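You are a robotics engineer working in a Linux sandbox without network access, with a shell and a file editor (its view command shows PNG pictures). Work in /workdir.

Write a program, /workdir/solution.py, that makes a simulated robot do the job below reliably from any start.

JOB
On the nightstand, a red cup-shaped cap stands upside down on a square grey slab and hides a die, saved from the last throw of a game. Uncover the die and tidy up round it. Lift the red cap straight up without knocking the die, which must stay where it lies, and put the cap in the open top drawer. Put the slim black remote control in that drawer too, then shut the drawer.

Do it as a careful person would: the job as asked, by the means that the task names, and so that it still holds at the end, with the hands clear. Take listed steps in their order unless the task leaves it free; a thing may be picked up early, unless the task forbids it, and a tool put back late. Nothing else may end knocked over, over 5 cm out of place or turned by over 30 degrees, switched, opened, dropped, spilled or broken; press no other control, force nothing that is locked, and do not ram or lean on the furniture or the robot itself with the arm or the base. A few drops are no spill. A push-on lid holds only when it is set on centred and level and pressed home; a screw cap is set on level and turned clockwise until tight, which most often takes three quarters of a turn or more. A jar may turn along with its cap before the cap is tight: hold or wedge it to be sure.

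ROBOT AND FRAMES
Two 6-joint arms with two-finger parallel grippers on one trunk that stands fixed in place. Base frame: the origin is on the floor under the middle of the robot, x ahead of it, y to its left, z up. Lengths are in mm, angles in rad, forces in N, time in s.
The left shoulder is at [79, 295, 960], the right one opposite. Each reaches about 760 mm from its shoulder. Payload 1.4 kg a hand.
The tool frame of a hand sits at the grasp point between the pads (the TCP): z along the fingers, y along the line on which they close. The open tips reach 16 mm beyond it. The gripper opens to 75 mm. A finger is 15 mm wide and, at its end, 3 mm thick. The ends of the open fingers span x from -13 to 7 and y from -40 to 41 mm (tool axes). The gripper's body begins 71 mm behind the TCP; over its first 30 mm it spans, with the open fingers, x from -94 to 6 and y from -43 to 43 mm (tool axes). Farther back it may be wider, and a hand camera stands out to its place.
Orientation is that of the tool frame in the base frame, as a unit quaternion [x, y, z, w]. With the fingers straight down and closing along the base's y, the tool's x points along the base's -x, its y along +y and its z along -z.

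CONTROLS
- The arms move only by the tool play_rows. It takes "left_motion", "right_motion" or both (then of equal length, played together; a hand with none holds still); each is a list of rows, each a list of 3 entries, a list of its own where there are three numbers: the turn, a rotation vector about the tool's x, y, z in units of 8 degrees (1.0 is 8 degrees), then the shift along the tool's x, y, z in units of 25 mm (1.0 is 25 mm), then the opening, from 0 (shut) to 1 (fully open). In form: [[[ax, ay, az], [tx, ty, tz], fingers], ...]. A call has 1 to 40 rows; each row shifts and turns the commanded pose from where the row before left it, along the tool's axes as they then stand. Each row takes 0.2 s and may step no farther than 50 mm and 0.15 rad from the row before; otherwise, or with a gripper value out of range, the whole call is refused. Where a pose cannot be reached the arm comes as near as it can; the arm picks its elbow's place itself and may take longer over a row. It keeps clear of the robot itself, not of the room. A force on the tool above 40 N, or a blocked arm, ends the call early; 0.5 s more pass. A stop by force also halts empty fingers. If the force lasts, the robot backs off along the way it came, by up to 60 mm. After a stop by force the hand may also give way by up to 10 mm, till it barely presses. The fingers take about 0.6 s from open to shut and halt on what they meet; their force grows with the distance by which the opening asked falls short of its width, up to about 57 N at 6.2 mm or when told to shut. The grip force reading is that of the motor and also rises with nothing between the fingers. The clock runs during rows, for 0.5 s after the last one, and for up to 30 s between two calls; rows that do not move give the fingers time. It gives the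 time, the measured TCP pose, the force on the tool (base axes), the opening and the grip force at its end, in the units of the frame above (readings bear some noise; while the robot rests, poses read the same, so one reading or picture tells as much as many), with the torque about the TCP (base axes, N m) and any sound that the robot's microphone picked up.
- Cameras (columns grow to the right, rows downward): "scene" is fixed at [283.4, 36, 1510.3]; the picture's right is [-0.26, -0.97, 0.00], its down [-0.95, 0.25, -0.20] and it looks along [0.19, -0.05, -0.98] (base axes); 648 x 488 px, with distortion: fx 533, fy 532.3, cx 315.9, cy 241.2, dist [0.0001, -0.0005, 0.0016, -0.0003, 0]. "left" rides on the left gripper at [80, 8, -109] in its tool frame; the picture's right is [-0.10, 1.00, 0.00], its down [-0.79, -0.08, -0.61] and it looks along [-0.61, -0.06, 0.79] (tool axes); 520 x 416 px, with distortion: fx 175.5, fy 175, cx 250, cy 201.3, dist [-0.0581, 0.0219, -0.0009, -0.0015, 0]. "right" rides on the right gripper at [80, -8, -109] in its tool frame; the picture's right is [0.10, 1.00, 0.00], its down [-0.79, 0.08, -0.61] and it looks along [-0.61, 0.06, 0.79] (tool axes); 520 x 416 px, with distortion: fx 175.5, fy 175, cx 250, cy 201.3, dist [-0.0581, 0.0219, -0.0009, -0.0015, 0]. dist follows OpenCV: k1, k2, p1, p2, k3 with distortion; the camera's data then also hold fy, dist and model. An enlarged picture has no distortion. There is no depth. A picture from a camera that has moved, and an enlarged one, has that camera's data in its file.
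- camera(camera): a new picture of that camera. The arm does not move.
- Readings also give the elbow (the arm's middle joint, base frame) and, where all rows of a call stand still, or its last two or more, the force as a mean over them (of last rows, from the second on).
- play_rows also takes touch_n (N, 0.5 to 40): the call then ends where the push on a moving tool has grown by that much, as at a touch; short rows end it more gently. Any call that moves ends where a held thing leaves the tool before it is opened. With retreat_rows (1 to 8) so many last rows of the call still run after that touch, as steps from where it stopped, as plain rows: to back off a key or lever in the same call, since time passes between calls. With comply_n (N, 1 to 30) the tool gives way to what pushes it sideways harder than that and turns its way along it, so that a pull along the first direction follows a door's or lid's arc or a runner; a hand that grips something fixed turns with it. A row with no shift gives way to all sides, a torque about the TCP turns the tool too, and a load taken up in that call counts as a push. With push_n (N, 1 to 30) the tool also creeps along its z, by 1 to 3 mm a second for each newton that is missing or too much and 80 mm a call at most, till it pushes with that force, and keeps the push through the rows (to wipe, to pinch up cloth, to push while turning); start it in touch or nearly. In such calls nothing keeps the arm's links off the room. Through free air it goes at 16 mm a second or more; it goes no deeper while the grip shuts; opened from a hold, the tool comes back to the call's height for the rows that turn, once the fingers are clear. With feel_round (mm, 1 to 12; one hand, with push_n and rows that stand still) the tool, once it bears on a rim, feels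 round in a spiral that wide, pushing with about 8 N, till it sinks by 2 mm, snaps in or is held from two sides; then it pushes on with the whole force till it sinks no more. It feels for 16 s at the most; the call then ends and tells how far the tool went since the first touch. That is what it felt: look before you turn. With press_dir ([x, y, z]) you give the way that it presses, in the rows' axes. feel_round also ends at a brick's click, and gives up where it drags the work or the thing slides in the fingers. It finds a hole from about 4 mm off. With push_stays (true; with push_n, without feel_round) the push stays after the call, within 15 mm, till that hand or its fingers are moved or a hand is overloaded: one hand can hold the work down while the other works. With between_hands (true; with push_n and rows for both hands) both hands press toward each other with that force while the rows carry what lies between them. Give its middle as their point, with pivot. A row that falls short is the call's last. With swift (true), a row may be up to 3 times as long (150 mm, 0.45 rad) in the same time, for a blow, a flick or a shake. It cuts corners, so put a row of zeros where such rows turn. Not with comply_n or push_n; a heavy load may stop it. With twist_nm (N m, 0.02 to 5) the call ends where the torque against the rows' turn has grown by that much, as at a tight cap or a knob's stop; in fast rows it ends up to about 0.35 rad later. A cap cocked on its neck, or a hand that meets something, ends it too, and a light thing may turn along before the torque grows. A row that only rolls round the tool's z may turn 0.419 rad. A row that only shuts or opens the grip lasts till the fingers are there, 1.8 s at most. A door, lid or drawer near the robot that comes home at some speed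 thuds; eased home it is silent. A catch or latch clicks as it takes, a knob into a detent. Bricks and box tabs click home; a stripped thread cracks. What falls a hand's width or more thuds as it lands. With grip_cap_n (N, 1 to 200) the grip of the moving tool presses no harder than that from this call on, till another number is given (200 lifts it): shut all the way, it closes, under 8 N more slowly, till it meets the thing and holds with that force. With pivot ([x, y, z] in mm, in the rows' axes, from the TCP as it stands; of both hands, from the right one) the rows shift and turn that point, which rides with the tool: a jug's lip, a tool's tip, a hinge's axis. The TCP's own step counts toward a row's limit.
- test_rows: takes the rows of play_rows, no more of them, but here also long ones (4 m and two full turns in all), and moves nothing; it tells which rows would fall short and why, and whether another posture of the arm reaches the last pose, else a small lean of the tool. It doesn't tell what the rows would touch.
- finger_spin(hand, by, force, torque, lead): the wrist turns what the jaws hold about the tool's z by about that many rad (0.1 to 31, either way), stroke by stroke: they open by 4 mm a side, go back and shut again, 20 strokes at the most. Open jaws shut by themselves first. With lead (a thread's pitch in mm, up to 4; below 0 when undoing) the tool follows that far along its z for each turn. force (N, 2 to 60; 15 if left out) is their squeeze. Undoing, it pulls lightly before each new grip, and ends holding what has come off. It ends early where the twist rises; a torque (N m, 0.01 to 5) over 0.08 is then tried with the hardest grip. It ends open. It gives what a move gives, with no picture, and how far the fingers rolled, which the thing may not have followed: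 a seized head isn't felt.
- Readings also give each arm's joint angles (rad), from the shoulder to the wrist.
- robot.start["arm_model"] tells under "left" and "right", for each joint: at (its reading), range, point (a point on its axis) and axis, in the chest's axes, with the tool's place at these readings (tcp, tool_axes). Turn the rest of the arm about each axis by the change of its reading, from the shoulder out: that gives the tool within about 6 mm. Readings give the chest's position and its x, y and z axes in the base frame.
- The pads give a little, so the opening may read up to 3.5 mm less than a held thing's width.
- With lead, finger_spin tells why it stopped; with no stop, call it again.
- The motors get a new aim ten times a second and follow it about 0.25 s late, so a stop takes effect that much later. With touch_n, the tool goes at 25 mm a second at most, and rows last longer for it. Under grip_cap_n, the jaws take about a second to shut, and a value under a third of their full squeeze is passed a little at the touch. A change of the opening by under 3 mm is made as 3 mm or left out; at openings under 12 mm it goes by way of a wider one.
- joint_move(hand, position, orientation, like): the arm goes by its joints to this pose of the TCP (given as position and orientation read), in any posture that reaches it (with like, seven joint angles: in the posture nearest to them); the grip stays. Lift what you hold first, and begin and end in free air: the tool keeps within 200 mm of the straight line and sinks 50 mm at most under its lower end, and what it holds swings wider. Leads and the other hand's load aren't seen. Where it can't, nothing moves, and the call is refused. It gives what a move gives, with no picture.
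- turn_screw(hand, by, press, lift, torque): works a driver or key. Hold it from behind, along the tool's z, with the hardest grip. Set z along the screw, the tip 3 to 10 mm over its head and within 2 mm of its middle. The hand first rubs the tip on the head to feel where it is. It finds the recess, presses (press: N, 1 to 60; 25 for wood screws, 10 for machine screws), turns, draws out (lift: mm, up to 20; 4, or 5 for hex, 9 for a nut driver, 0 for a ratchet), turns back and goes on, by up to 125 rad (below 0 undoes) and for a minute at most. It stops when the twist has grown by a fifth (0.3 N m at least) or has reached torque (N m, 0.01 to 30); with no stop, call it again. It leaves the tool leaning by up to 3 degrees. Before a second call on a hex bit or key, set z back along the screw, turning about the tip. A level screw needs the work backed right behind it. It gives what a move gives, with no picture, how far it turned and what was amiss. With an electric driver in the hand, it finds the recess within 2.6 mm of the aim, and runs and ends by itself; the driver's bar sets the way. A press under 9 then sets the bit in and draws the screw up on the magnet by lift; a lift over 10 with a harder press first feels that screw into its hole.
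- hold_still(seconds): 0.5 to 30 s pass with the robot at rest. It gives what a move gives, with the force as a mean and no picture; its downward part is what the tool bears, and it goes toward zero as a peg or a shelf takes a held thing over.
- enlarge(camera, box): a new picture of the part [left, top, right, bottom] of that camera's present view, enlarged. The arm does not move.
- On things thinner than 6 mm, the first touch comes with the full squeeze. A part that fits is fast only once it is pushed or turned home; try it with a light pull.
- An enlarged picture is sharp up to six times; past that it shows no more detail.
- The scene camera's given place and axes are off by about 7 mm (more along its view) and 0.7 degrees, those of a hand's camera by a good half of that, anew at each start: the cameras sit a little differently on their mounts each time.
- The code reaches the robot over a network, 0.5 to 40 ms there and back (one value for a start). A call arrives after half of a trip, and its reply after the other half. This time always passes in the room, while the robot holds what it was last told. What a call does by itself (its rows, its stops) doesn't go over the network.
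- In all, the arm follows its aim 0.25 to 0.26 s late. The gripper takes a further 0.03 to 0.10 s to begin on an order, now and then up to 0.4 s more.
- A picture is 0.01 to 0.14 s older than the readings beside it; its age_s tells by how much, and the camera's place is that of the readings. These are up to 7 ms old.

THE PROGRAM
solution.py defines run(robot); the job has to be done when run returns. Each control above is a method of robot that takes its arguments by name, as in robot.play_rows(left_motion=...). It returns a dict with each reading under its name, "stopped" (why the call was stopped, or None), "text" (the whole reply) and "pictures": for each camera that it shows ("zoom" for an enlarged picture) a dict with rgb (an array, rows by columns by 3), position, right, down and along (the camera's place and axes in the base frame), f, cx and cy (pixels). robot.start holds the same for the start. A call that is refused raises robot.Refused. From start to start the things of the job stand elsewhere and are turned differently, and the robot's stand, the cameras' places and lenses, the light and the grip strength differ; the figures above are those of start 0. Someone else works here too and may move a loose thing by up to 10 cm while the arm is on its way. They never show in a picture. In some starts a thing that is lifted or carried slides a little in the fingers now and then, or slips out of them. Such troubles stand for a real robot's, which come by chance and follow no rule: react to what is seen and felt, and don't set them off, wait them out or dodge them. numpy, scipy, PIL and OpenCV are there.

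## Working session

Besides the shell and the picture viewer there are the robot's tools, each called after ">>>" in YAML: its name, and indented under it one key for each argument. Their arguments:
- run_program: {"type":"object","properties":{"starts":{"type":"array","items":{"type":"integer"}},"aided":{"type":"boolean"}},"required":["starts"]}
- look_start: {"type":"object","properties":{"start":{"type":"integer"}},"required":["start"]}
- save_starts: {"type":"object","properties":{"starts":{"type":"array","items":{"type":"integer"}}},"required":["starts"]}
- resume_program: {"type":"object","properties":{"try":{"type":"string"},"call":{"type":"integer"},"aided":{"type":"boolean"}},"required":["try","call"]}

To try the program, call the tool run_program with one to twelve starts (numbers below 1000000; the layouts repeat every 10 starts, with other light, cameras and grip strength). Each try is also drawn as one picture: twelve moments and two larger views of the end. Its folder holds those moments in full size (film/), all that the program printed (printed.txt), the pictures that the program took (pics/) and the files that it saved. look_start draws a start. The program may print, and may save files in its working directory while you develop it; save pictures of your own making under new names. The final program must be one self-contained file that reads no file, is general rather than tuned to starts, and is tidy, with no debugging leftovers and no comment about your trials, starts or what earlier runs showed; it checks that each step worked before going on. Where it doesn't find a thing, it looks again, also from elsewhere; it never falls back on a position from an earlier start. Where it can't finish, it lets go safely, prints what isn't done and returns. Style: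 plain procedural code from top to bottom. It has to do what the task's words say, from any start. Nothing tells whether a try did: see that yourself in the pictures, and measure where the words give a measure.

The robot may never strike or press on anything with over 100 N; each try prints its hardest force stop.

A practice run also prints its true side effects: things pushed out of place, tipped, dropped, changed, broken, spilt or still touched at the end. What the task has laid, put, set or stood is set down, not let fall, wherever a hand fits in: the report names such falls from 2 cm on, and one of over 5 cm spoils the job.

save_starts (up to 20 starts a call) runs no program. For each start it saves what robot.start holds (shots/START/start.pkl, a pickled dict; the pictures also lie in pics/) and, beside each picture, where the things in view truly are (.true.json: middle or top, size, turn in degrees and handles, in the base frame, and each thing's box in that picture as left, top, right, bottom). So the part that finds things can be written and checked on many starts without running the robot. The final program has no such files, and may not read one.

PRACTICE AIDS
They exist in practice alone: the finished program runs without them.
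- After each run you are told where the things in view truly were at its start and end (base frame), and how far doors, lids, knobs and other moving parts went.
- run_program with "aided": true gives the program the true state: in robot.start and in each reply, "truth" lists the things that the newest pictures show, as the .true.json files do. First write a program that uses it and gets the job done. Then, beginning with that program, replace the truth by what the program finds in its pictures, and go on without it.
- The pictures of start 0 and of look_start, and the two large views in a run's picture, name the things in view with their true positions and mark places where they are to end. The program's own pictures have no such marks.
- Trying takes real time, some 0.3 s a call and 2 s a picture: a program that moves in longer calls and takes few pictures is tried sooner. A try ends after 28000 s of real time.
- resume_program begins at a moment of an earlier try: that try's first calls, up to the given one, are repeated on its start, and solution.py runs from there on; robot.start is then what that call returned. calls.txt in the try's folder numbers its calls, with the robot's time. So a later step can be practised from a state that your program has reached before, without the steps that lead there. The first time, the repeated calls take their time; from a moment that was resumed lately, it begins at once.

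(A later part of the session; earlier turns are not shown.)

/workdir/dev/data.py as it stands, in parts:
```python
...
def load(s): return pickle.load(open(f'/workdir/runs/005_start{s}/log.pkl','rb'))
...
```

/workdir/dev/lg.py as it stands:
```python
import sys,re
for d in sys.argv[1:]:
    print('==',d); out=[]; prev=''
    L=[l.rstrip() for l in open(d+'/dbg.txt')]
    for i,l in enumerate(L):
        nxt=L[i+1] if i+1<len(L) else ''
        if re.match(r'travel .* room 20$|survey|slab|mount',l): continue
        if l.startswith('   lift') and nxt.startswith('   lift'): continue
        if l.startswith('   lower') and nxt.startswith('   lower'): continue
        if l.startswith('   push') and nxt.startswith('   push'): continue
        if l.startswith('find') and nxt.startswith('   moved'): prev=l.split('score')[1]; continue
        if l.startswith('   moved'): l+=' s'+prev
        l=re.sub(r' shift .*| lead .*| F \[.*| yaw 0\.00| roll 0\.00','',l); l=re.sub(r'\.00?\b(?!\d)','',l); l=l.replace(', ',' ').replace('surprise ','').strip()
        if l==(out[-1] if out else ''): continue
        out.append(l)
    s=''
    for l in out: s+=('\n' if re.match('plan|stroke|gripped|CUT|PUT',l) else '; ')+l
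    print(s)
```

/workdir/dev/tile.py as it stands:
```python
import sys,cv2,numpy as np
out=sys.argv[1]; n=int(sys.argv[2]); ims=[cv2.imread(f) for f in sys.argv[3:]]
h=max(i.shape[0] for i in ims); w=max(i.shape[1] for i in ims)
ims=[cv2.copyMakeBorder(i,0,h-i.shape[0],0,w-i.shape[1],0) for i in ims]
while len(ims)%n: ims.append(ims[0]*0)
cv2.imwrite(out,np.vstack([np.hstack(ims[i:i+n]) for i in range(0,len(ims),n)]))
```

>>> run_program:
  starts: [20,13,14,18,19]

```text
start 20: the program ran to its end; ended at 268 s after 138 calls; force stops 0; side effects: none; picture: runs/011_start20/film.png
truly, at the start (base frame, mm): lid middle [610.0, 140.0, 644.0], turned 90.0 degrees; top nightstand drawer compartment top [404.0, -37.0, 437.0], turned -90.0 degrees; television remote middle [657.0, 23.0, 607.0], turned 97.0 degrees; top nightstand drawer middle [405.0, -37.0, 469.0], slid to 270.0 (shut 0.0, open 330.0); handheld console power button middle [651.0, -51.0, 620.0], slid to -0.0 (shut 0.0, open 2.0); remote power button middle [627.0, 19.0, 616.0], slid to -0.0 (shut 0.0, open 2.0); handheld console middle [671.0, -126.0, 611.0], turned 92.0 degrees; handheld console left thumb stick middle [694.0, -202.0, 623.0], turned to -0.0 degrees (shut 0.0, open 20.0); remote source button middle [650.0, 22.0, 616.0], slid to -0.0 (shut 0.0, open 2.0); handheld console right thumb stick middle [689.0, -50.0, 623.0], turned to -0.0 degrees (shut 0.0, open 20.0); oat bar middle [324.0, -130.0, 445.0], turned -91.0 degrees; oat bar middle [406.0, -134.0, 445.0], turned -84.0 degrees; remote louder button middle [673.0, 25.0, 616.0], slid to -0.0 (shut 0.0, open 2.0); oat bar middle [482.0, -127.0, 445.0], turned -87.0 degrees
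truly, at the end (base frame, mm): lid middle [327.0, 48.0, 465.0], turned -178.0 degrees; top nightstand drawer compartment top [404.0, -37.0, 437.0], turned -90.0 degrees; television remote middle [657.0, 23.0, 607.0], turned 97.0 degrees; top nightstand drawer middle [404.0, -37.0, 469.0], slid to 270.2 (shut 0.0, open 330.0); die middle [610.0, 140.0, 626.0], turned 90.0 degrees
truly, parts that move: top nightstand drawer slides from 0 (shut) to 330 (open) mm: 270 at the start, 270 to 270.2 on the way, 270.2 at the end; handheld console power button slides from 0 (shut) to 2 (open) mm: -0 at the start, -0 to -0 on the way, -0 at the end; remote power button slides from 0 (shut) to 2 (open) mm: -0 at the start, -0 to -0 on the way, -0 at the end; handheld console left thumb stick turns from 0 (shut) to 20 (open) degrees: -0 at the start, -0 to -0 on the way, -0 at the end; remote source button slides from 0 (shut) to 2 (open) mm: -0 at the start, -0 to -0 on the way, -0 at the end; handheld console right thumb stick turns from 0 (shut) to 20 (open) degrees: -0 at the start, -0 to -0 on the way, -0 at the end; remote louder button slides from 0 (shut) to 2 (open) mm: -0 at the start, -0 to -0 on the way, -0 at the end; remote quieter button slides from 0 (shut) to 2 (open) mm: -0 at the start, -0 to -0 on the way, -0 at the end
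Not done: no hand can bring the remote into the drawer

start 13: the program ran to its end; ended at 360 s after 195 calls; force stops 0; side effects: none; picture: runs/011_start13/film.png
truly, at the start (base frame, mm): lid middle [610.0, 140.0, 644.0], turned 90.0 degrees; top nightstand drawer compartment top [404.0, -37.0, 437.0], turned -90.0 degrees; television remote middle [682.0, 37.0, 607.0], turned 93.0 degrees; top nightstand drawer middle [405.0, -37.0, 469.0], slid to 270.0 (shut 0.0, open 330.0); handheld console power button middle [651.0, -51.0, 620.0], slid to -0.0 (shut 0.0, open 2.0); handheld console middle [671.0, -126.0, 611.0], turned 92.0 degrees; handheld console left thumb stick middle [694.0, -202.0, 623.0], turned to -0.0 degrees (shut 0.0, open 20.0); handheld console right thumb stick middle [689.0, -50.0, 623.0], turned to -0.0 degrees (shut 0.0, open 20.0); remote power button middle [652.0, 36.0, 616.0], slid to -0.0 (shut 0.0, open 2.0); oat bar middle [406.0, -134.0, 445.0], turned -84.0 degrees; oat bar middle [324.0, -130.0, 445.0], turned -91.0 degrees; remote source button middle [675.0, 37.0, 616.0], slid to -0.0 (shut 0.0, open 2.0); oat bar middle [482.0, -127.0, 445.0], turned -87.0 degrees
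truly, at the end (base frame, mm): television remote middle [595.0, 15.0, 446.0], turned 179.0 degrees; top nightstand drawer middle [675.0, -37.0, 469.0], slid to -0.0 (shut 0.0, open 330.0); die middle [610.0, 140.0, 626.0], turned 90.0 degrees
truly, parts that move: top nightstand drawer slides from 0 (shut) to 330 (open) mm: 270 at the start, -0 to 270 on the way, -0 at the end; handheld console power button slides from 0 (shut) to 2 (open) mm: -0 at the start, -0 to -0 on the way, -0 at the end; handheld console left thumb stick turns from 0 (shut) to 20 (open) degrees: -0 at the start, -0 to -0 on the way, -0 at the end; handheld console right thumb stick turns from 0 (shut) to 20 (open) degrees: -0 at the start, -0 to -0 on the way, -0 at the end; remote power button slides from 0 (shut) to 2 (open) mm: -0 at the start, -0 to -0 on the way, -0 at the end; remote source button slides from 0 (shut) to 2 (open) mm: -0 at the start, -0 to -0 on the way, -0 at the end; remote louder button slides from 0 (shut) to 2 (open) mm: -0 at the start, -0 to -0 on the way, -0 at the end; remote quieter button slides from 0 (shut) to 2 (open) mm: -0 at the start, -0 to -0 on the way, -0 at the end

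start 14: the program ran to its end; ended at 472 s after 248 calls; force stops 0; side effects: none; picture: runs/011_start14/film.png
truly, at the start (base frame, mm): lid middle [610.0, 140.0, 644.0], turned 90.0 degrees; top nightstand drawer compartment top [404.0, -37.0, 437.0], turned -90.0 degrees; television remote middle [638.0, 38.0, 607.0], turned -70.0 degrees; top nightstand drawer middle [405.0, -37.0, 469.0], slid to 270.0 (shut 0.0, open 330.0); plaster model base middle [610.0, 140.0, 609.0], turned 90.0 degrees; remote quieter button middle [601.0, 24.0, 616.0], slid to -0.0 (shut 0.0, open 2.0); handheld console power button middle [651.0, -51.0, 620.0], slid to -0.0 (shut 0.0, open 2.0); remote louder button middle [623.0, 32.0, 616.0], slid to -0.0 (shut 0.0, open 2.0); handheld console middle [671.0, -126.0, 611.0], turned 92.0 degrees; oat bar middle [406.0, -134.0, 445.0], turned -84.0 degrees; oat bar middle [324.0, -130.0, 445.0], turned -91.0 degrees; remote source button middle [645.0, 40.0, 616.0], slid to -0.0 (shut 0.0, open 2.0); handheld console right thumb stick middle [689.0, -50.0, 623.0], turned to -0.0 degrees (shut 0.0, open 20.0); oat bar middle [482.0, -127.0, 445.0], turned -87.0 degrees; handheld console left thumb stick middle [694.0, -202.0, 623.0], turned to -0.0 degrees (shut 0.0, open 20.0); remote power button middle [666.0, 48.0, 616.0], slid to -0.0 (shut 0.0, open 2.0)
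truly, at the end (base frame, mm): lid middle [664.0, -15.0, 463.0], turned 53.0 degrees; television remote middle [590.0, 36.0, 446.0], turned 0.0 degrees; top nightstand drawer middle [675.0, -37.0, 469.0], slid to -0.0 (shut 0.0, open 330.0); die middle [610.0, 140.0, 626.0], turned 90.0 degrees
truly, parts that move: top nightstand drawer slides from 0 (shut) to 330 (open) mm: 270 at the start, -0 to 270 on the way, -0 at the end; remote quieter button slides from 0 (shut) to 2 (open) mm: -0 at the start, -0 to -0 on the way, -0 at the end; handheld console power button slides from 0 (shut) to 2 (open) mm: -0 at the start, -0 to -0 on the way, -0 at the end; remote louder button slides from 0 (shut) to 2 (open) mm: -0 at the start, -0 to -0 on the way, -0 at the end; remote source button slides from 0 (shut) to 2 (open) mm: -0 at the start, -0 to -0 on the way, -0 at the end; handheld console right thumb stick turns from 0 (shut) to 20 (open) degrees: -0 at the start, -0 to -0 on the way, -0 at the end; handheld console left thumb stick turns from 0 (shut) to 20 (open) degrees: -0 at the start, -0 to -0 on the way, -0 at the end; remote power button slides from 0 (shut) to 2 (open) mm: -0 at the start, -0 to -0 on the way, -0 at the end

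start 18: the program ran to its end; ended at 241 s after 141 calls; force stops 0; side effects: nightstand drawer3 is still touched; picture: runs/011_start18/film.png
truly, at the start (base frame, mm): lid middle [360.0, 110.0, 644.0], turned 180.0 degrees; top nightstand drawer compartment top [537.0, -96.0, 437.0], turned 0.0 degrees; television remote middle [473.0, 229.0, 607.0], turned 5.0 degrees; top nightstand drawer middle [537.0, -96.0, 469.0], slid to 270.0 (shut 0.0, open 330.0); plaster model base middle [360.0, 110.0, 609.0], turned 180.0 degrees; remote quieter button middle [476.0, 190.0, 616.0], slid to -0.0 (shut 0.0, open 2.0); remote louder button middle [474.0, 213.0, 616.0], slid to -0.0 (shut 0.0, open 2.0); remote source button middle [473.0, 236.0, 616.0], slid to -0.0 (shut 0.0, open 2.0); remote power button middle [471.0, 259.0, 616.0], slid to -0.0 (shut 0.0, open 2.0); handheld console power button middle [551.0, 151.0, 620.0], slid to -0.0 (shut 0.0, open 2.0); handheld console right thumb stick middle [550.0, 189.0, 623.0], turned to -0.0 degrees (shut 0.0, open 20.0); handheld console middle [626.0, 171.0, 611.0], turned -178.0 degrees; handheld console left thumb stick middle [702.0, 194.0, 623.0], turned to -0.0 degrees (shut 0.0, open 20.0); quarter middle [382.0, -73.0, 438.0], turned 25.0 degrees; dime middle [423.0, -74.0, 438.0], turned -69.0 degrees; nickel middle [464.0, -76.0, 438.0], turned 73.0 degrees
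truly, at the end (base frame, mm): lid middle [518.0, -166.0, 463.0], turned 82.0 degrees; top nightstand drawer compartment top [537.0, -96.0, 437.0], turned 0.0 degrees; television remote middle [481.0, -87.0, 446.0], turned 88.0 degrees; top nightstand drawer middle [537.0, -96.0, 469.0], slid to 270.3 (shut 0.0, open 330.0); die middle [360.0, 110.0, 626.0], turned 180.0 degrees; remote quieter button middle [520.0, -88.0, 453.0], slid to -0.0 (shut 0.0, open 2.0); remote louder button middle [497.0, -88.0, 454.0], slid to -0.0 (shut 0.0, open 2.0); remote source button middle [474.0, -87.0, 454.0], slid to -0.0 (shut 0.0, open 2.0); nickel middle [474.0, -112.0, 438.0], turned 34.0 degrees; nickel middle [464.0, -76.0, 438.0], turned 73.0 degrees; remote power button middle [451.0, -86.0, 455.0], slid to -0.0 (shut 0.0, open 2.0); nickel middle [463.0, -160.0, 438.0], turned -57.0 degrees; dime middle [423.0, -74.0, 438.0], turned -69.0 degrees; dime middle [421.0, -118.0, 438.0], turned -65.0 degrees; dime middle [424.0, -158.0, 438.0], turned 36.0 degrees; nickel middle [464.0, -201.0, 438.0], turned 80.0 degrees
truly, parts that move: top nightstand drawer slides from 0 (shut) to 330 (open) mm: 270 at the start, 270 to 270.3 on the way, 270.3 at the end; remote quieter button slides from 0 (shut) to 2 (open) mm: -0 at the start, -0 to -0 on the way, -0 at the end; remote louder button slides from 0 (shut) to 2 (open) mm: -0 at the start, -0 to -0 on the way, -0 at the end; remote source button slides from 0 (shut) to 2 (open) mm: -0 at the start, -0 to -0 on the way, -0 at the end; remote power button slides from 0 (shut) to 2 (open) mm: -0 at the start, -0 to -0 on the way, -0 at the end; handheld console power button slides from 0 (shut) to 2 (open) mm: -0 at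 the start, -0 to -0 on the way, -0 at the end; handheld console right thumb stick turns from 0 (shut) to 20 (open) degrees: -0 at the start, -0 to -0 on the way, -0 at the end; handheld console left thumb stick turns from 0 (shut) to 20 (open) degrees: -0 at the start, -0 to -0 on the way, -0 at the end
Not done: row 1 steps farther than a row can; nothing moved

start 19: the program ran to its end; ended at 315 s after 175 calls; force stops 0; side effects: none; picture: runs/011_start19/film.png
truly, at the start (base frame, mm): lid middle [410.0, 60.0, 644.0], turned 180.0 degrees; top nightstand drawer compartment top [587.0, -146.0, 437.0], turned 0.0 degrees; television remote middle [507.0, 223.0, 607.0], turned -73.0 degrees; top nightstand drawer middle [587.0, -146.0, 469.0], slid to 270.0 (shut 0.0, open 330.0); plaster model base middle [410.0, 60.0, 609.0], turned 180.0 degrees; remote quieter button middle [470.0, 211.0, 616.0], slid to -0.0 (shut 0.0, open 2.0); remote louder button middle [492.0, 218.0, 616.0], slid to -0.0 (shut 0.0, open 2.0); remote source button middle [514.0, 225.0, 616.0], slid to -0.0 (shut 0.0, open 2.0); remote power button middle [536.0, 232.0, 616.0], slid to -0.0 (shut 0.0, open 2.0); handheld console right thumb stick middle [600.0, 139.0, 623.0], turned to -0.0 degrees (shut 0.0, open 20.0); handheld console power button middle [601.0, 101.0, 620.0], slid to -0.0 (shut 0.0, open 2.0); handheld console middle [676.0, 121.0, 611.0], turned -178.0 degrees; handheld console left thumb stick middle [752.0, 144.0, 623.0], turned to -0.0 degrees (shut 0.0, open 20.0)
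truly, at the end (base frame, mm): lid middle [560.0, 49.0, 463.0], turned 88.0 degrees; television remote middle [535.0, 136.0, 446.0], turned -91.0 degrees; top nightstand drawer middle [587.0, 124.0, 469.0], slid to -0.0 (shut 0.0, open 330.0); die middle [410.0, 60.0, 626.0], turned 180.0 degrees; plaster model base middle [410.0, 60.0, 609.0], turned 180.0 degrees
truly, parts that move: top nightstand drawer slides from 0 (shut) to 330 (open) mm: 270 at the start, -0 to 270 on the way, -0 at the end; remote quieter button slides from 0 (shut) to 2 (open) mm: -0 at the start, -0 to -0 on the way, -0 at the end; remote louder button slides from 0 (shut) to 2 (open) mm: -0 at the start, -0 to -0 on the way, -0 at the end; remote source button slides from 0 (shut) to 2 (open) mm: -0 at the start, -0 to -0 on the way, -0 at the end; remote power button slides from 0 (shut) to 2 (open) mm: -0 at the start, -0 to -0 on the way, -0 at the end; handheld console right thumb stick turns from 0 (shut) to 20 (open) degrees: -0 at the start, -0 to -0 on the way, -0 at the end; handheld console power button slides from 0 (shut) to 2 (open) mm: -0 at the start, -0 to -0 on the way, -0 at the end; handheld console left thumb stick turns from 0 (shut) to 20 (open) degrees: -0 at the start, -0 to -0 on the way, -0 at the end
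```

```bash
cd /workdir && python3 dev/lg.py runs/011_start20 runs/011_start14 | cut -c1-900; echo; tail -22 runs/011_start18/dbg.txt | cut -c1-200; python3 dev/lg.py runs/011_start13 runs/011_start19 | grep -e CUT -e PUT -e stroke | cut -c1-300
```

```text
== runs/011_start20
; stand [479.1 -56.1] -0.82 0.43 opening 273; look left (125 145) [4.3 -3.8 0.2] [-0.6 0 2.6]; look right (121 136) [3.9 -5.8 5.2] [4.3 -2.3 -5]; look left (129 157) [0.6 0.4 -0.5] [-0.3 -0 0.2]; find cap [148.6 193.7 600] score 0.86; find cap [133.7 192.5 618] score 0.93; look left (137 171) [-0.3 -0.5 0.3] [-0 0 -0]; find cap [148.7 193.7 600] score 0.84; find cap [133.8 192.2 618] score 0.91; find remote [185.8 74 600] yaw 7.23 score 0.89
plan cap risk 20.86 left d 0 tilt 38 final [-155 92 437]; uvz [133.8 192.2 618] head 350 reach 65.52 room 43.43; uvz [70 0 600] head 329.18 reach 36.70 room 57.68; look left (64 78) [0.6 0.2 -1.5] [0 0.2 -0.1]; moved by [1.1 -0.1] 0 s 0.96; look left (31 38) [-0.5 1.5 0.4] [0.1 0.9 0.2]; moved by [0.9 1.8] 0 s 0.96; settle [0.1 0.2 -0.2]; moved by [1.3 1.6] 0 s 0.73
gripped 53.60 [0.3 0.2 -0.1]; lift [-1.3 0.4 40.7] 53.60; look left (95 113) [-0.5 -2.3 -1.9] [0.3 -0.4 0.1]; settle [-0.6 -1.5 -0.4]; lower [2.7 -4 -0.9] held 11.25; find cap [72.3 -3.7 600] score 0.86; find remote [185.7 74 600] yaw 7.12 score 0.89
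plan cap risk 20.69 right d 0 tilt 38 final [-153 92 437]; uvz [72.3 -3.7 600] head 20 reach 74.87 room 67.08; uvz [-153 92 437] head 129.18 reach 25.03 room 12.46; look right (44 48) [-5.4 -1.9 2.8] [-0 0.1 0.3]; moved by [0.7 0.3] 0 s 0.83; look right (26 35) [3.3 -1.6 -2.2] [-0.1 2.4 0.2]; moved by [-0 -1] 0 s 0.82; settle [0.8 1.1 0.4]; moved by [4.6 1.5] 0 s 0.59
gripped 53.90 [0.2 0.7 0.1]; lift [-0.3 0.4 41.2] 53.90; look right no match; settle [0.2 0.2 0.8]; lower [1.2 2.6 9.4] held 20.71; look left (145 171) [-0.3 0 1] [-0.4 -0.3 0.1]; look right (105 118) [0 3.5 -2.9] [0.4 -2.4 -0.2]; look left (76 87) [-1.4 -0.4 2.3] [0.3 -0 -0.2]; find cap [-149.4 92.5 437] score 0.79; find remote [185.6 74 600] yaw 7.31 score 0.89; find remote [185.8 74 600] yaw 7.27 score 0.89
== runs/011_start14
; stand [462.7 -32.2] 0.10 0.60 opening 270; look left (156 183) [-9.9 4.9 3.3] [1.7 -1.6 -0.1]; look right (188 219) [-8.5 4.8 1] [0.7 -2.3 -0.2]; find cap [143.6 180 600] score 0.92; find cap [138.1 177.5 618] score 0.92; find cap [143.6 180 600] score 0.92; find cap [138.3 177.3 618] score 0.92; find remote [167.1 74.9 600] yaw 21.10 score 0.88
plan cap risk 1.42 left d 0 tilt 44 final [-79 20 437]; uvz [138.3 177.3 618] head 340 reach 83.52 room 45.78; uvz [-79 20 437] head 310.10 reach 47.04 room 21.71; look left (58 66) [-2 1.1 -0.8] [-0.1 -0.2 0.1]; moved by [0.4 -0.1] 0 s 0.96; look left (41 48) [0 0.3 -0] [-0 0 0]; moved by [1.3 -0.3] 0 s 0.93; settle [-0.2 1.1 -0.3]; moved by [1.4 2.5] 0 s 0.74
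gripped 54 [0.6 0.2 0.3]; lift [0.2 1 39.1] 54; look left (38 41) [1.9 1.2 -1.1] [0.6 -0 0.3]; settle [-0.1 -1.6 1]; lower [3.3 -3.6 -1.3] held 9.04; find cap [-79.4 21.1 437] score 0.89; find remote [167.1 74.9 600] yaw 21.14 score 0.88; find remote [167.2 74.9 600] yaw 21.12 score 0.88
plan remote risk 1.34 right d 45 tilt 44 final [-151 100 437]; uvz [167.2 74.9 600] head 21.12 reach 20.54 room 19.49; uvz [95 25 600] head 45.10 reach 99.40 room 34.87; look right (76 98) [-1.3 -0.9 -0.4] [-0.3 0.3 0.4]; moved by [-1.1 -0.7] 0.29 s 0.79; look right (27 34) [1.1 -0.1 -0.1] [-0.1 -0.2 -0.1]; moved by [0.9 0.9] -0.96 s 0.79; settle [1 -0.8 -0.3]; moved by [3.1 -0] 0.10 s 0.83
gripped 33.50 [-0 -0.4 -0.6]; lift [-7.8 -2.9 6.2] 33.50
CUT 144.50 stopped in row 6 (right hand): the held thing left the tool; the commanded pose is now the measured one ight_elbow: [299 -148.1 985.9] right joints allow a turn about the tool's z of: [1.92 -2.269] chest position: [0.1 0.1 960] chest axes: [[1 0 0] [0 1 0] [0 0 1]] stopped in row 6 (right hand): the held thing left the tool; the commanded pose is now the measured one; find remote [161.6 70.7 600] yaw 20.31 score 0.87
plan remote risk 1.30 right d 45 tilt 44 final [-151 100 437]; uvz [161.6 70.7 600] head 20.31 reach 26.85 room 21.94; uvz [95 25 600] head 45.10 reach 99.45 room 34.87; look right (76 92) [-0.3 0 -0.3] [-0 0 -0.1]; moved by [-0.8 -0.3] -0.02 s 0.79; look right (31 35) [0.9 -0.1 0.8] [-0 -0.1 0.1]; moved by [0.1 0.8] -0.23 s 0.78; settle [-0 0.5 -0.5]; moved by [2 0.7] 0.12 s 0.80
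gripped 33.50 [-0.1 0.8 -0.5]; lift [-2.2 -1.1 27.1] 33.50
CUT 195.40 stopped in row 5 (right hand): the held thing left the tool; the commanded pose is now the measured one ght_elbow: [292 -150.9 1026.9] right joints allow a turn about the tool's z of: [1.92 -2.269] chest position: [0.1 0.1 960] chest axes: [[1 0 0] [0 1 0] [0 0 1]] stopped in row 5 (right hand): the held thing left the tool; the commanded pose is now the measured one; find remote [152.8 63.8 600] yaw 36.52 score 0.88
plan remote risk 1.21 right d 45 tilt 37 final [-159 68 437]; uvz [152.8 63.8 600] head 36.52 reach 18.36 room 35.18; uvz [-159 68 437] head 90.10 reach 56.89 room 11.50; look right (114 121) [-0.9 1.1 -0.5] [-0.1 0.1 -0.2]; moved by [-0.9 0.3] -0.29 s 0.75; look right (36 37) [0.8 -1.9 0.4] [-0 0.2 -0.1]; moved by [-2.3 -1.9] -0.04 s 0.75; settle [0.5 1 0.8]; moved by [4.8 3.8] 0.28 s 0.76
gripped 33.20 [1.1 1.2 0.7]; lift [-5 -1.8 24.2] 33.20
CUT 242.20 stopped in row 5 (right hand): the held thing left the tool; the commanded pose is now the measured one ght_elbow: [302.1 -166.9 1024] right joints allow a turn about the tool's z of: [2.094 -1.92] chest position: [0.1 0.1 960] chest axes: [[1 0 0] [0 1 0] [0 0 1]] stopped in row 5 (right hand): the held thing left the tool; the commanded pose is now the measured one; find remote [139.9 55.5 600] yaw 38.10 score 0.88
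plan remote risk 1.08 right d 45 tilt 37 final [-159 68 437]; uvz [139.9 55.5 600] head 38.10 reach 32.86 room 35.85; uvz [-159 68 437] head 90.10 reach 56.54 room 11.50; look right (107 117) [-0.5 0.7 -0.1] [-0.1 -0.2 -0.1]; moved by [-1.1 0.2] -0.44 s 0.74; look right (32 37) [0.8 -0.3 -0.6] [0 0.5 0.1]; moved by [0 -0.2] 0.02 s 0.73; settle [0.8 0.9 -0.1]; moved by [-0.2 0.5] 0.29 s 0.72
gripped 33.20 [1.2 1.1 0.1]; lift [-1.3 -0.2 28.4] 33.20; look right no match; settle [-0.5 0.3 0.3]; lower [1.9 4.1 1] held 9.86; find remote [-157.2 71.3 437] yaw 90.34 score 0.68
stroke right 44 from 271 to 99.84 uvz [44 2 551] z [-0 0 -10] room 24.68; push left 101.46 off [-12.2 -2.3] F 13.51 0 False; opening felt 101.46 seen 107
stroke left 0 from 107 to 26.75 uvz [8.8 93 488.1] z [5.7 0 -8.2] room 25.05; push left 29.73 off [2.1 -10.1] F 7.09 0 False; opening felt 29.73 seen 30
stroke right 0 from 29.73 to 0 uvz [6.7 -138 456.3] z [7.1 0 -7.1] room 27.45; push left 7.85 off [-4.9 -13.1] F 5.30 0 False; SOUND 448.20 heard: thud; push left -5.74 off [-5.4 -12.5] F 8.70 12.30 True; opening felt 0 seen 31

find remote [65.9, 50.2, 600.0] yaw 14.71 score 0.73
   moved by [0.7, -1.1] 0.27
look right (69, 80) surprise [-1.5, 2.8, -1.3] [0.3, -0.2, 0.2] shift [9.1, -0.6, 1.3] offs [1.0, -0.4, 0.2, -0.6, 0.7, -2.9]
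find remote [66.3, 50.0, 600.0] yaw 14.80 score 0.90
   moved by [0.2, 0.4] 0.09
settle [0.6, 1.9, 3.9] lead [0.2, 38.0, 16.6, -30.6, -5.2, -0.6]
find remote [67.5, 50.4, 600.0] yaw 14.16 score 0.89
   moved by [-0.4, 1.2] -0.65
gripped 33.30 [1.9, 2.1, 3.7]
   lift [-0.9, -0.3, 2.1] 33.30
   lift [-1.2, -0.3, 12.1] 33.30
   lift [0.6, -1.1, 30.7] 33.30
travel right path 0 room 20
look right (50, 59) surprise [-0.5, -2.1, 4.5] [-0.2, 0.8, 1.0] shift [9.9, 0.9, 7.3] offs [0.6, -0.2, 0.2, -0.3, 0.1, -3.9]
settle [-0.7, 1.1, 0.2] lead [0.8, -25.0, 4.6, -16.8, 3.8, -0.0]
   lower [-0.7, -0.1, 7.8] held 0.00 F [-5.5, -3.6, 6.7]
   lower [4.5, 1.4, 8.3] held 4.51 F [-4.2, -2.1, 7.0]
   lower [3.9, 1.4, 7.5] held 7.71 F [-3.7, -1.2, 7.7]
   lower [4.0, 1.0, 7.1] held 11.30 F [-3.5, -1.8, 9.1]
   lower [3.8, 0.9, 6.6] held 14.80 F [-4.0, -2.7, 10.5]
   lower [4.6, 1.7, 6.5] held 18.68 F [-2.1, -0.3, 10.3]
   lower [5.9, 2.6, 5.9] held 22.11 F [1.9, 1.5, 6.7]
stroke right 44 from 277 to 102.05 uvz [44 2 551] z [0 0 -10] room 26.83; push left 102.61 off [-12.7 -2] F 2.17 0 False; opening felt 102.61 seen 104
stroke left 0 from 104 to 0 uvz [8.6 140.4 458.1] z [5.5 -1.5 -8.2] room 15.65; travel left path 0 room 15.65; push left 17.64 off [8.4 -12.8] F 5.40 0 False; SOUND 335.50 heard: thud; push left 1.35 off [10.9 -15.1] F 8.10 16.53 True; opening felt 1.35 seen 37
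stroke right 0 from 272 to 0 uvz [7.2 193.9 456.3] z [6.1 -3.5 -7.1] room 29.20; push left 5.68 off [8.2 -1.9] F 0.09 0 False; SOUND 290.40 heard: thud; push left -5.49 off [8.6 -3.9] F 9.80 16.04 True; opening felt 0 seen 41
```

```bash
cd /workdir && grep -n -A7 -B8 ' 195.4 s' runs/011_start14/calls.txt | tr '\n' ';'; cd dev; python3 tile.py a.png 2 ../runs/011_start20/pics/003_scene.png ../runs/011_start20/pics/004_zoom.png ../runs/011_start20/pics/005_zoom.png ../runs/011_start20/pics/000_scene.png; grep -n -B6 -A1 CUT ../runs/011_start14/dbg.txt | cut -c1-130
```

```text
102-102 184.3 s play_rows;103-103 185.3 s play_rows;104-104 186.4 s play_rows;105-105 186.4 s camera;106-106 188.8 s play_rows;107-107 189.7 s play_rows;108-108 191.0 s play_rows;109-109 192.9 s play_rows;110:110 195.4 s play_rows;111-111 197.6 s play_rows;112-112 198.7 s play_rows;113-113 200.0 s play_rows;114-114 201.5 s play_rows;115-115 210.0 s play_rows;116-116 211.9 s play_rows;117-117 212.6 s joint_move;66-settle [1.0, -0.8, -0.3] lead [-0.4, -13.4, 7.1, 20.9, -0.6, 1.2]
67-find remote [170.1, 75.1, 600.0] yaw 20.54 score 0.83
68-   moved by [3.1, -0.0] 0.10
69-gripped 33.50 [-0.0, -0.4, -0.6]
70-   lift [-1.8, -0.6, 0.9] 33.50
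71-   lift [-7.8, -2.9, 6.2] 33.50
72:CUT 144.50 stopped in row 6 (right hand): the held thing left the tool; the commanded pose is now the measured one ight_elbow: 
73-travel right path 0 room 20
--
88-find remote [163.0, 71.8, 600.0] yaw 20.18 score 0.80
89-   moved by [2.0, 0.7] 0.12
90-gripped 33.50 [-0.1, 0.8, -0.5]
91-   lift [-1.6, -1.1, 1.2] 33.50
92-   lift [-6.8, -4.4, 5.8] 33.50
93-   lift [-2.2, -1.1, 27.1] 33.50
94:CUT 195.40 stopped in row 5 (right hand): the held thing left the tool; the commanded pose is now the measured one ght_elbow: [
95-travel right path 0 room 20
--
110-find remote [154.4, 66.0, 600.0] yaw 36.47 score 0.76
111-   moved by [4.8, 3.8] 0.28
112-gripped 33.20 [1.1, 1.2, 0.7]
113-   lift [1.1, -0.8, 1.7] 33.20
114-   lift [-8.6, -4.1, 8.1] 33.20
115-   lift [-5.0, -1.8, 24.2] 33.20
116:CUT 242.20 stopped in row 5 (right hand): the held thing left the tool; the commanded pose is now the measured one ght_elbow: 
117-travel right path 0 room 20
```

View /workdir/dev/a.png

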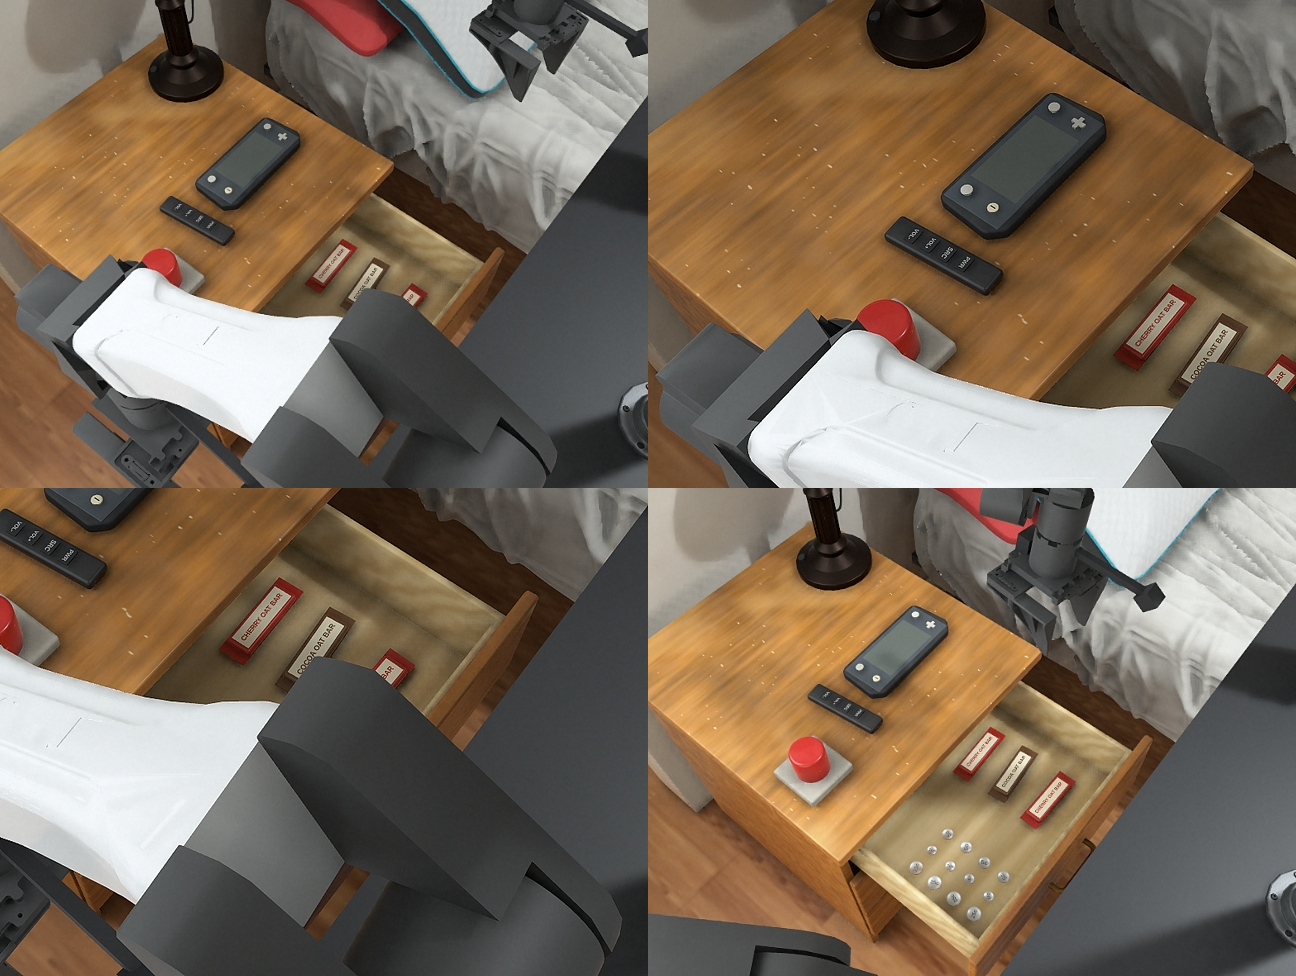

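```bash
cd /workdir && python3 - <<'E'
import pickle,numpy as np,glob
for s in range(40):
    r=pickle.load(open(f'shots/{s}/start.pkl','rb')); p=r['pictures']['scene']
    print(s,np.round(p['position']).astype(int),np.round(p['along'],2),round(p['f']),'L',np.round(r['left_position']).astype(int),'R',np.round(r['right_position']).astype(int))
E
cat > solution.py <<'E'
def run(robot):
    robot.camera(camera='right'); robot.enlarge(camera='right',box=[150,120,350,300]); robot.camera(camera='scene')
E
```

```text
0 [ 283   36 1510] [ 0.19 -0.05 -0.98] 533 L [371 201 814] R [ 348 -181  882]
1 [ 435 -224 1510] [ 0.04  0.3  -0.95] 552 L [410 217 891] R [ 372 -132  824]
2 [ 523  106 1597] [-0.03  0.05 -1.  ] 389 L [321 535 789] R [ 379 -105  831]
3 [ 336   48 1597] [ 0.11  0.1  -0.99] 447 L [322 534 868] R [ 377 -111  845]
4 [  22  -81 1452] [ 0.5   0.12 -0.86] 595 L [354 177 874] R [ 352 -180  819]
5 [ 624  -64 1476] [-0.35  0.09 -0.93] 545 L [394 200 866] R [ 369 -136  894]
6 [ 398  143 2266] [ 0.01 -0.08 -1.  ] 665 L [368 137 875] R [ 355 -175  842]
7 [ 306   76 1505] [ 0.17 -0.07 -0.98] 592 L [393 218 848] R [ 432 -179  822]
8 [ 449  -94 1502] [-0.16  0.07 -0.98] 488 L [363 164 799] R [ 358 -168  809]
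9 [ 524 -151 1505] [-0.16  0.1  -0.98] 471 L [325  77 884] R [ 400 -273  852]
10 [ 101 -136 1472] [ 0.39  0.21 -0.89] 574 L [412 184 807] R [ 371 -125  796]
11 [  93   69 1587] [ 0.42  0.12 -0.9 ] 590 L [328 527 828] R [ 372 -133  819]
12 [ 149  -50 1482] [ 0.4   0.1  -0.91] 546 L [380 184 870] R [ 362 -158  900]
13 [ 342  222 1601] [ 0.09 -0.23 -0.97] 665 L [323 534 842] R [ 369 -137  877]
14 [ 221  -48 1859] [ 0.16  0.07 -0.98] 665 L [364 154 810] R [ 376 -118  795]
15 [ 701  -80 1450] [-0.42  0.12 -0.9 ] 534 L [361 160 844] R [ 366 -146  890]
16 [ 179    0 1664] [ 0.17  0.16 -0.97] 617 L [328 527 872] R [ 367 -150  794]
17 [ 109 -105 1478] [ 0.38  0.18 -0.91] 567 L [379 206 862] R [ 364 -150  896]
18 [ 579 -230 1460] [-0.24  0.26 -0.93] 466 L [380 121 805] R [ 365 -151  875]
19 [ 629 -105 1496] [-0.27  0.11 -0.96] 504 L [373 131 809] R [ 358 -167  897]
20 [  93  390 1543] [ 0.35 -0.42 -0.84] 665 L [323 532 798] R [ 362 -151  872]
21 [ 488 -181 1594] [-0.07  0.21 -0.97] 637 L [330 527 800] R [ 369 -135  895]
22 [ 401   69 1510] [ 0.11 -0.08 -0.99] 665 L [349 187 861] R [ 442 -204  807]
23 [ 197  -57 1510] [ 0.3   0.09 -0.95] 500 L [417 208 841] R [ 351 -180  894]
24 [ 458  299 1592] [-0.04 -0.31 -0.95] 665 L [321 534 864] R [ 379 -109  881]
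25 [ 576 -110 1838] [-0.14  0.14 -0.98] 639 L [357 170 884] R [ 371 -203  879]
26 [  42   94 1608] [ 0.39  0.07 -0.92] 606 L [327 525 799] R [ 370 -141  854]
27 [  11 -128 1440] [ 0.51  0.18 -0.84] 619 L [416 213 846] R [ 383 -180  819]
28 [ 794  -61 2211] [-0.3   0.04 -0.95] 665 L [381 116 797] R [ 356 -170  887]
29 [ 662 -129 1486] [-0.3   0.14 -0.94] 504 L [386  84 857] R [ 345 -192  887]
30 [ 117  -93 1482] [ 0.37  0.16 -0.91] 556 L [381 176 882] R [ 411 -122  858]
31 [ -56  -94 1899] [ 0.36  0.21 -0.91] 665 L [329 526 827] R [ 359 -163  816]
32 [ 136 -127 1474] [ 0.41  0.2  -0.89] 570 L [371 137 849] R [ 366 -147  869]
33 [  71 -125 1468] [ 0.46  0.16 -0.87] 554 L [448 216 820] R [ 398 -192  826]
34 [ 122 -140 1478] [ 0.37  0.23 -0.9 ] 577 L [354 178 796] R [ 374 -123  897]
35 [ 688 -270 1789] [-0.27  0.23 -0.93] 653 L [367 146 846] R [ 415 -208  819]
36 [ 403   95 2271] [ 0.   -0.06 -1.  ] 665 L [368 137 848] R [ 370 -139  892]
37 [ 423  -31 1509] [-0.04  0.06 -1.  ] 646 L [408 187 846] R [ 376 -116  842]
38 [ 644 -249 1438] [-0.31  0.28 -0.91] 478 L [381 112 846] R [ 340 -201  892]
39 [ 611 -160 1493] [-0.16  0.19 -0.97] 431 L [327  72 898] R [ 404 -249  862]
```

>>> resume_program:
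  try: "011_start14"
  call: 109

```text
start 14: the program ran to its end; ended at 193 s after 3 calls; force stops 0; side effects: remote is still touched; picture: runs/012_start14/film.png
truly, at the start (base frame, mm): lid middle [610.0, 140.0, 644.0], turned 90.0 degrees; top nightstand drawer compartment top [404.0, -37.0, 437.0], turned -90.0 degrees; television remote middle [638.0, 38.0, 607.0], turned -70.0 degrees; top nightstand drawer middle [405.0, -37.0, 469.0], slid to 270.0 (shut 0.0, open 330.0); plaster model base middle [610.0, 140.0, 609.0], turned 90.0 degrees; remote quieter button middle [601.0, 24.0, 616.0], slid to -0.0 (shut 0.0, open 2.0); handheld console power button middle [651.0, -51.0, 620.0], slid to -0.0 (shut 0.0, open 2.0); remote louder button middle [623.0, 32.0, 616.0], slid to -0.0 (shut 0.0, open 2.0); handheld console middle [671.0, -126.0, 611.0], turned 92.0 degrees; oat bar middle [406.0, -134.0, 445.0], turned -84.0 degrees; oat bar middle [324.0, -130.0, 445.0], turned -91.0 degrees; remote source button middle [645.0, 40.0, 616.0], slid to -0.0 (shut 0.0, open 2.0); handheld console right thumb stick middle [689.0, -50.0, 623.0], turned to -0.0 degrees (shut 0.0, open 20.0); oat bar middle [482.0, -127.0, 445.0], turned -87.0 degrees; handheld console left thumb stick middle [694.0, -202.0, 623.0], turned to -0.0 degrees (shut 0.0, open 20.0); remote power button middle [666.0, 48.0, 616.0], slid to -0.0 (shut 0.0, open 2.0)
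truly, at the end (base frame, mm): lid middle [393.0, -15.0, 463.0], turned 53.0 degrees; top nightstand drawer compartment top [404.0, -37.0, 437.0], turned -90.0 degrees; television remote middle [630.0, 33.0, 632.0], turned -71.0 degrees; top nightstand drawer middle [405.0, -37.0, 469.0], slid to 270.0 (shut 0.0, open 330.0); die middle [610.0, 140.0, 626.0], turned 90.0 degrees; remote quieter button middle [593.0, 20.0, 641.0], slid to -0.0 (shut 0.0, open 2.0); remote louder button middle [615.0, 28.0, 641.0], slid to -0.0 (shut 0.0, open 2.0); remote source button middle [637.0, 35.0, 641.0], slid to -0.0 (shut 0.0, open 2.0); remote power button middle [658.0, 43.0, 640.0], slid to -0.0 (shut 0.0, open 2.0); handheld console power button middle [651.0, -51.0, 620.0], slid to -0.0 (shut 0.0, open 2.0); handheld console right thumb stick middle [689.0, -50.0, 623.0], turned to -0.0 degrees (shut 0.0, open 20.0); handheld console right stick base middle [689.0, -50.0, 618.0], turned to 0.0 degrees (shut 0.0, open 20.0); plaster model base middle [610.0, 140.0, 609.0], turned 90.0 degrees; handheld console middle [671.0, -126.0, 611.0], turned 92.0 degrees; handheld console left thumb stick middle [694.0, -202.0, 623.0], turned to -0.0 degrees (shut 0.0, open 20.0); handheld console left stick base middle [694.0, -202.0, 618.0], turned to 0.0 degrees (shut 0.0, open 20.0)
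truly, parts that move: top nightstand drawer slides from 0 (shut) to 330 (open) mm: 270 at the start, 270 to 270 on the way, 270 at the end; remote quieter button slides from 0 (shut) to 2 (open) mm: -0 at the start, -0 to -0 on the way, -0 at the end; handheld console power button slides from 0 (shut) to 2 (open) mm: -0 at the start, -0 to -0 on the way, -0 at the end; remote louder button slides from 0 (shut) to 2 (open) mm: -0 at the start, -0 to -0 on the way, -0 at the end; remote source button slides from 0 (shut) to 2 (open) mm: -0 at the start, -0 to -0 on the way, -0 at the end; handheld console right thumb stick turns from 0 (shut) to 20 (open) degrees: -0 at the start, -0 to -0 on the way, -0 at the end; handheld console left thumb stick turns from 0 (shut) to 20 (open) degrees: -0 at the start, -0 to -0 on the way, -0 at the end; remote power button slides from 0 (shut) to 2 (open) mm: -0 at the start, -0 to -0 on the way, -0 at the end
```

```bash
cd /workdir/dev; ls ../runs/012_start14/pics; python3 tile.py a.png 2 $(ls ../runs/012_start14/pics/*zoom.png) $(ls ../runs/012_start14/pics/*scene.png | tail -1)
```

```text
133_right.json
133_right.png
134_zoom.json
134_zoom.png
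135_scene.json
135_scene.png
```

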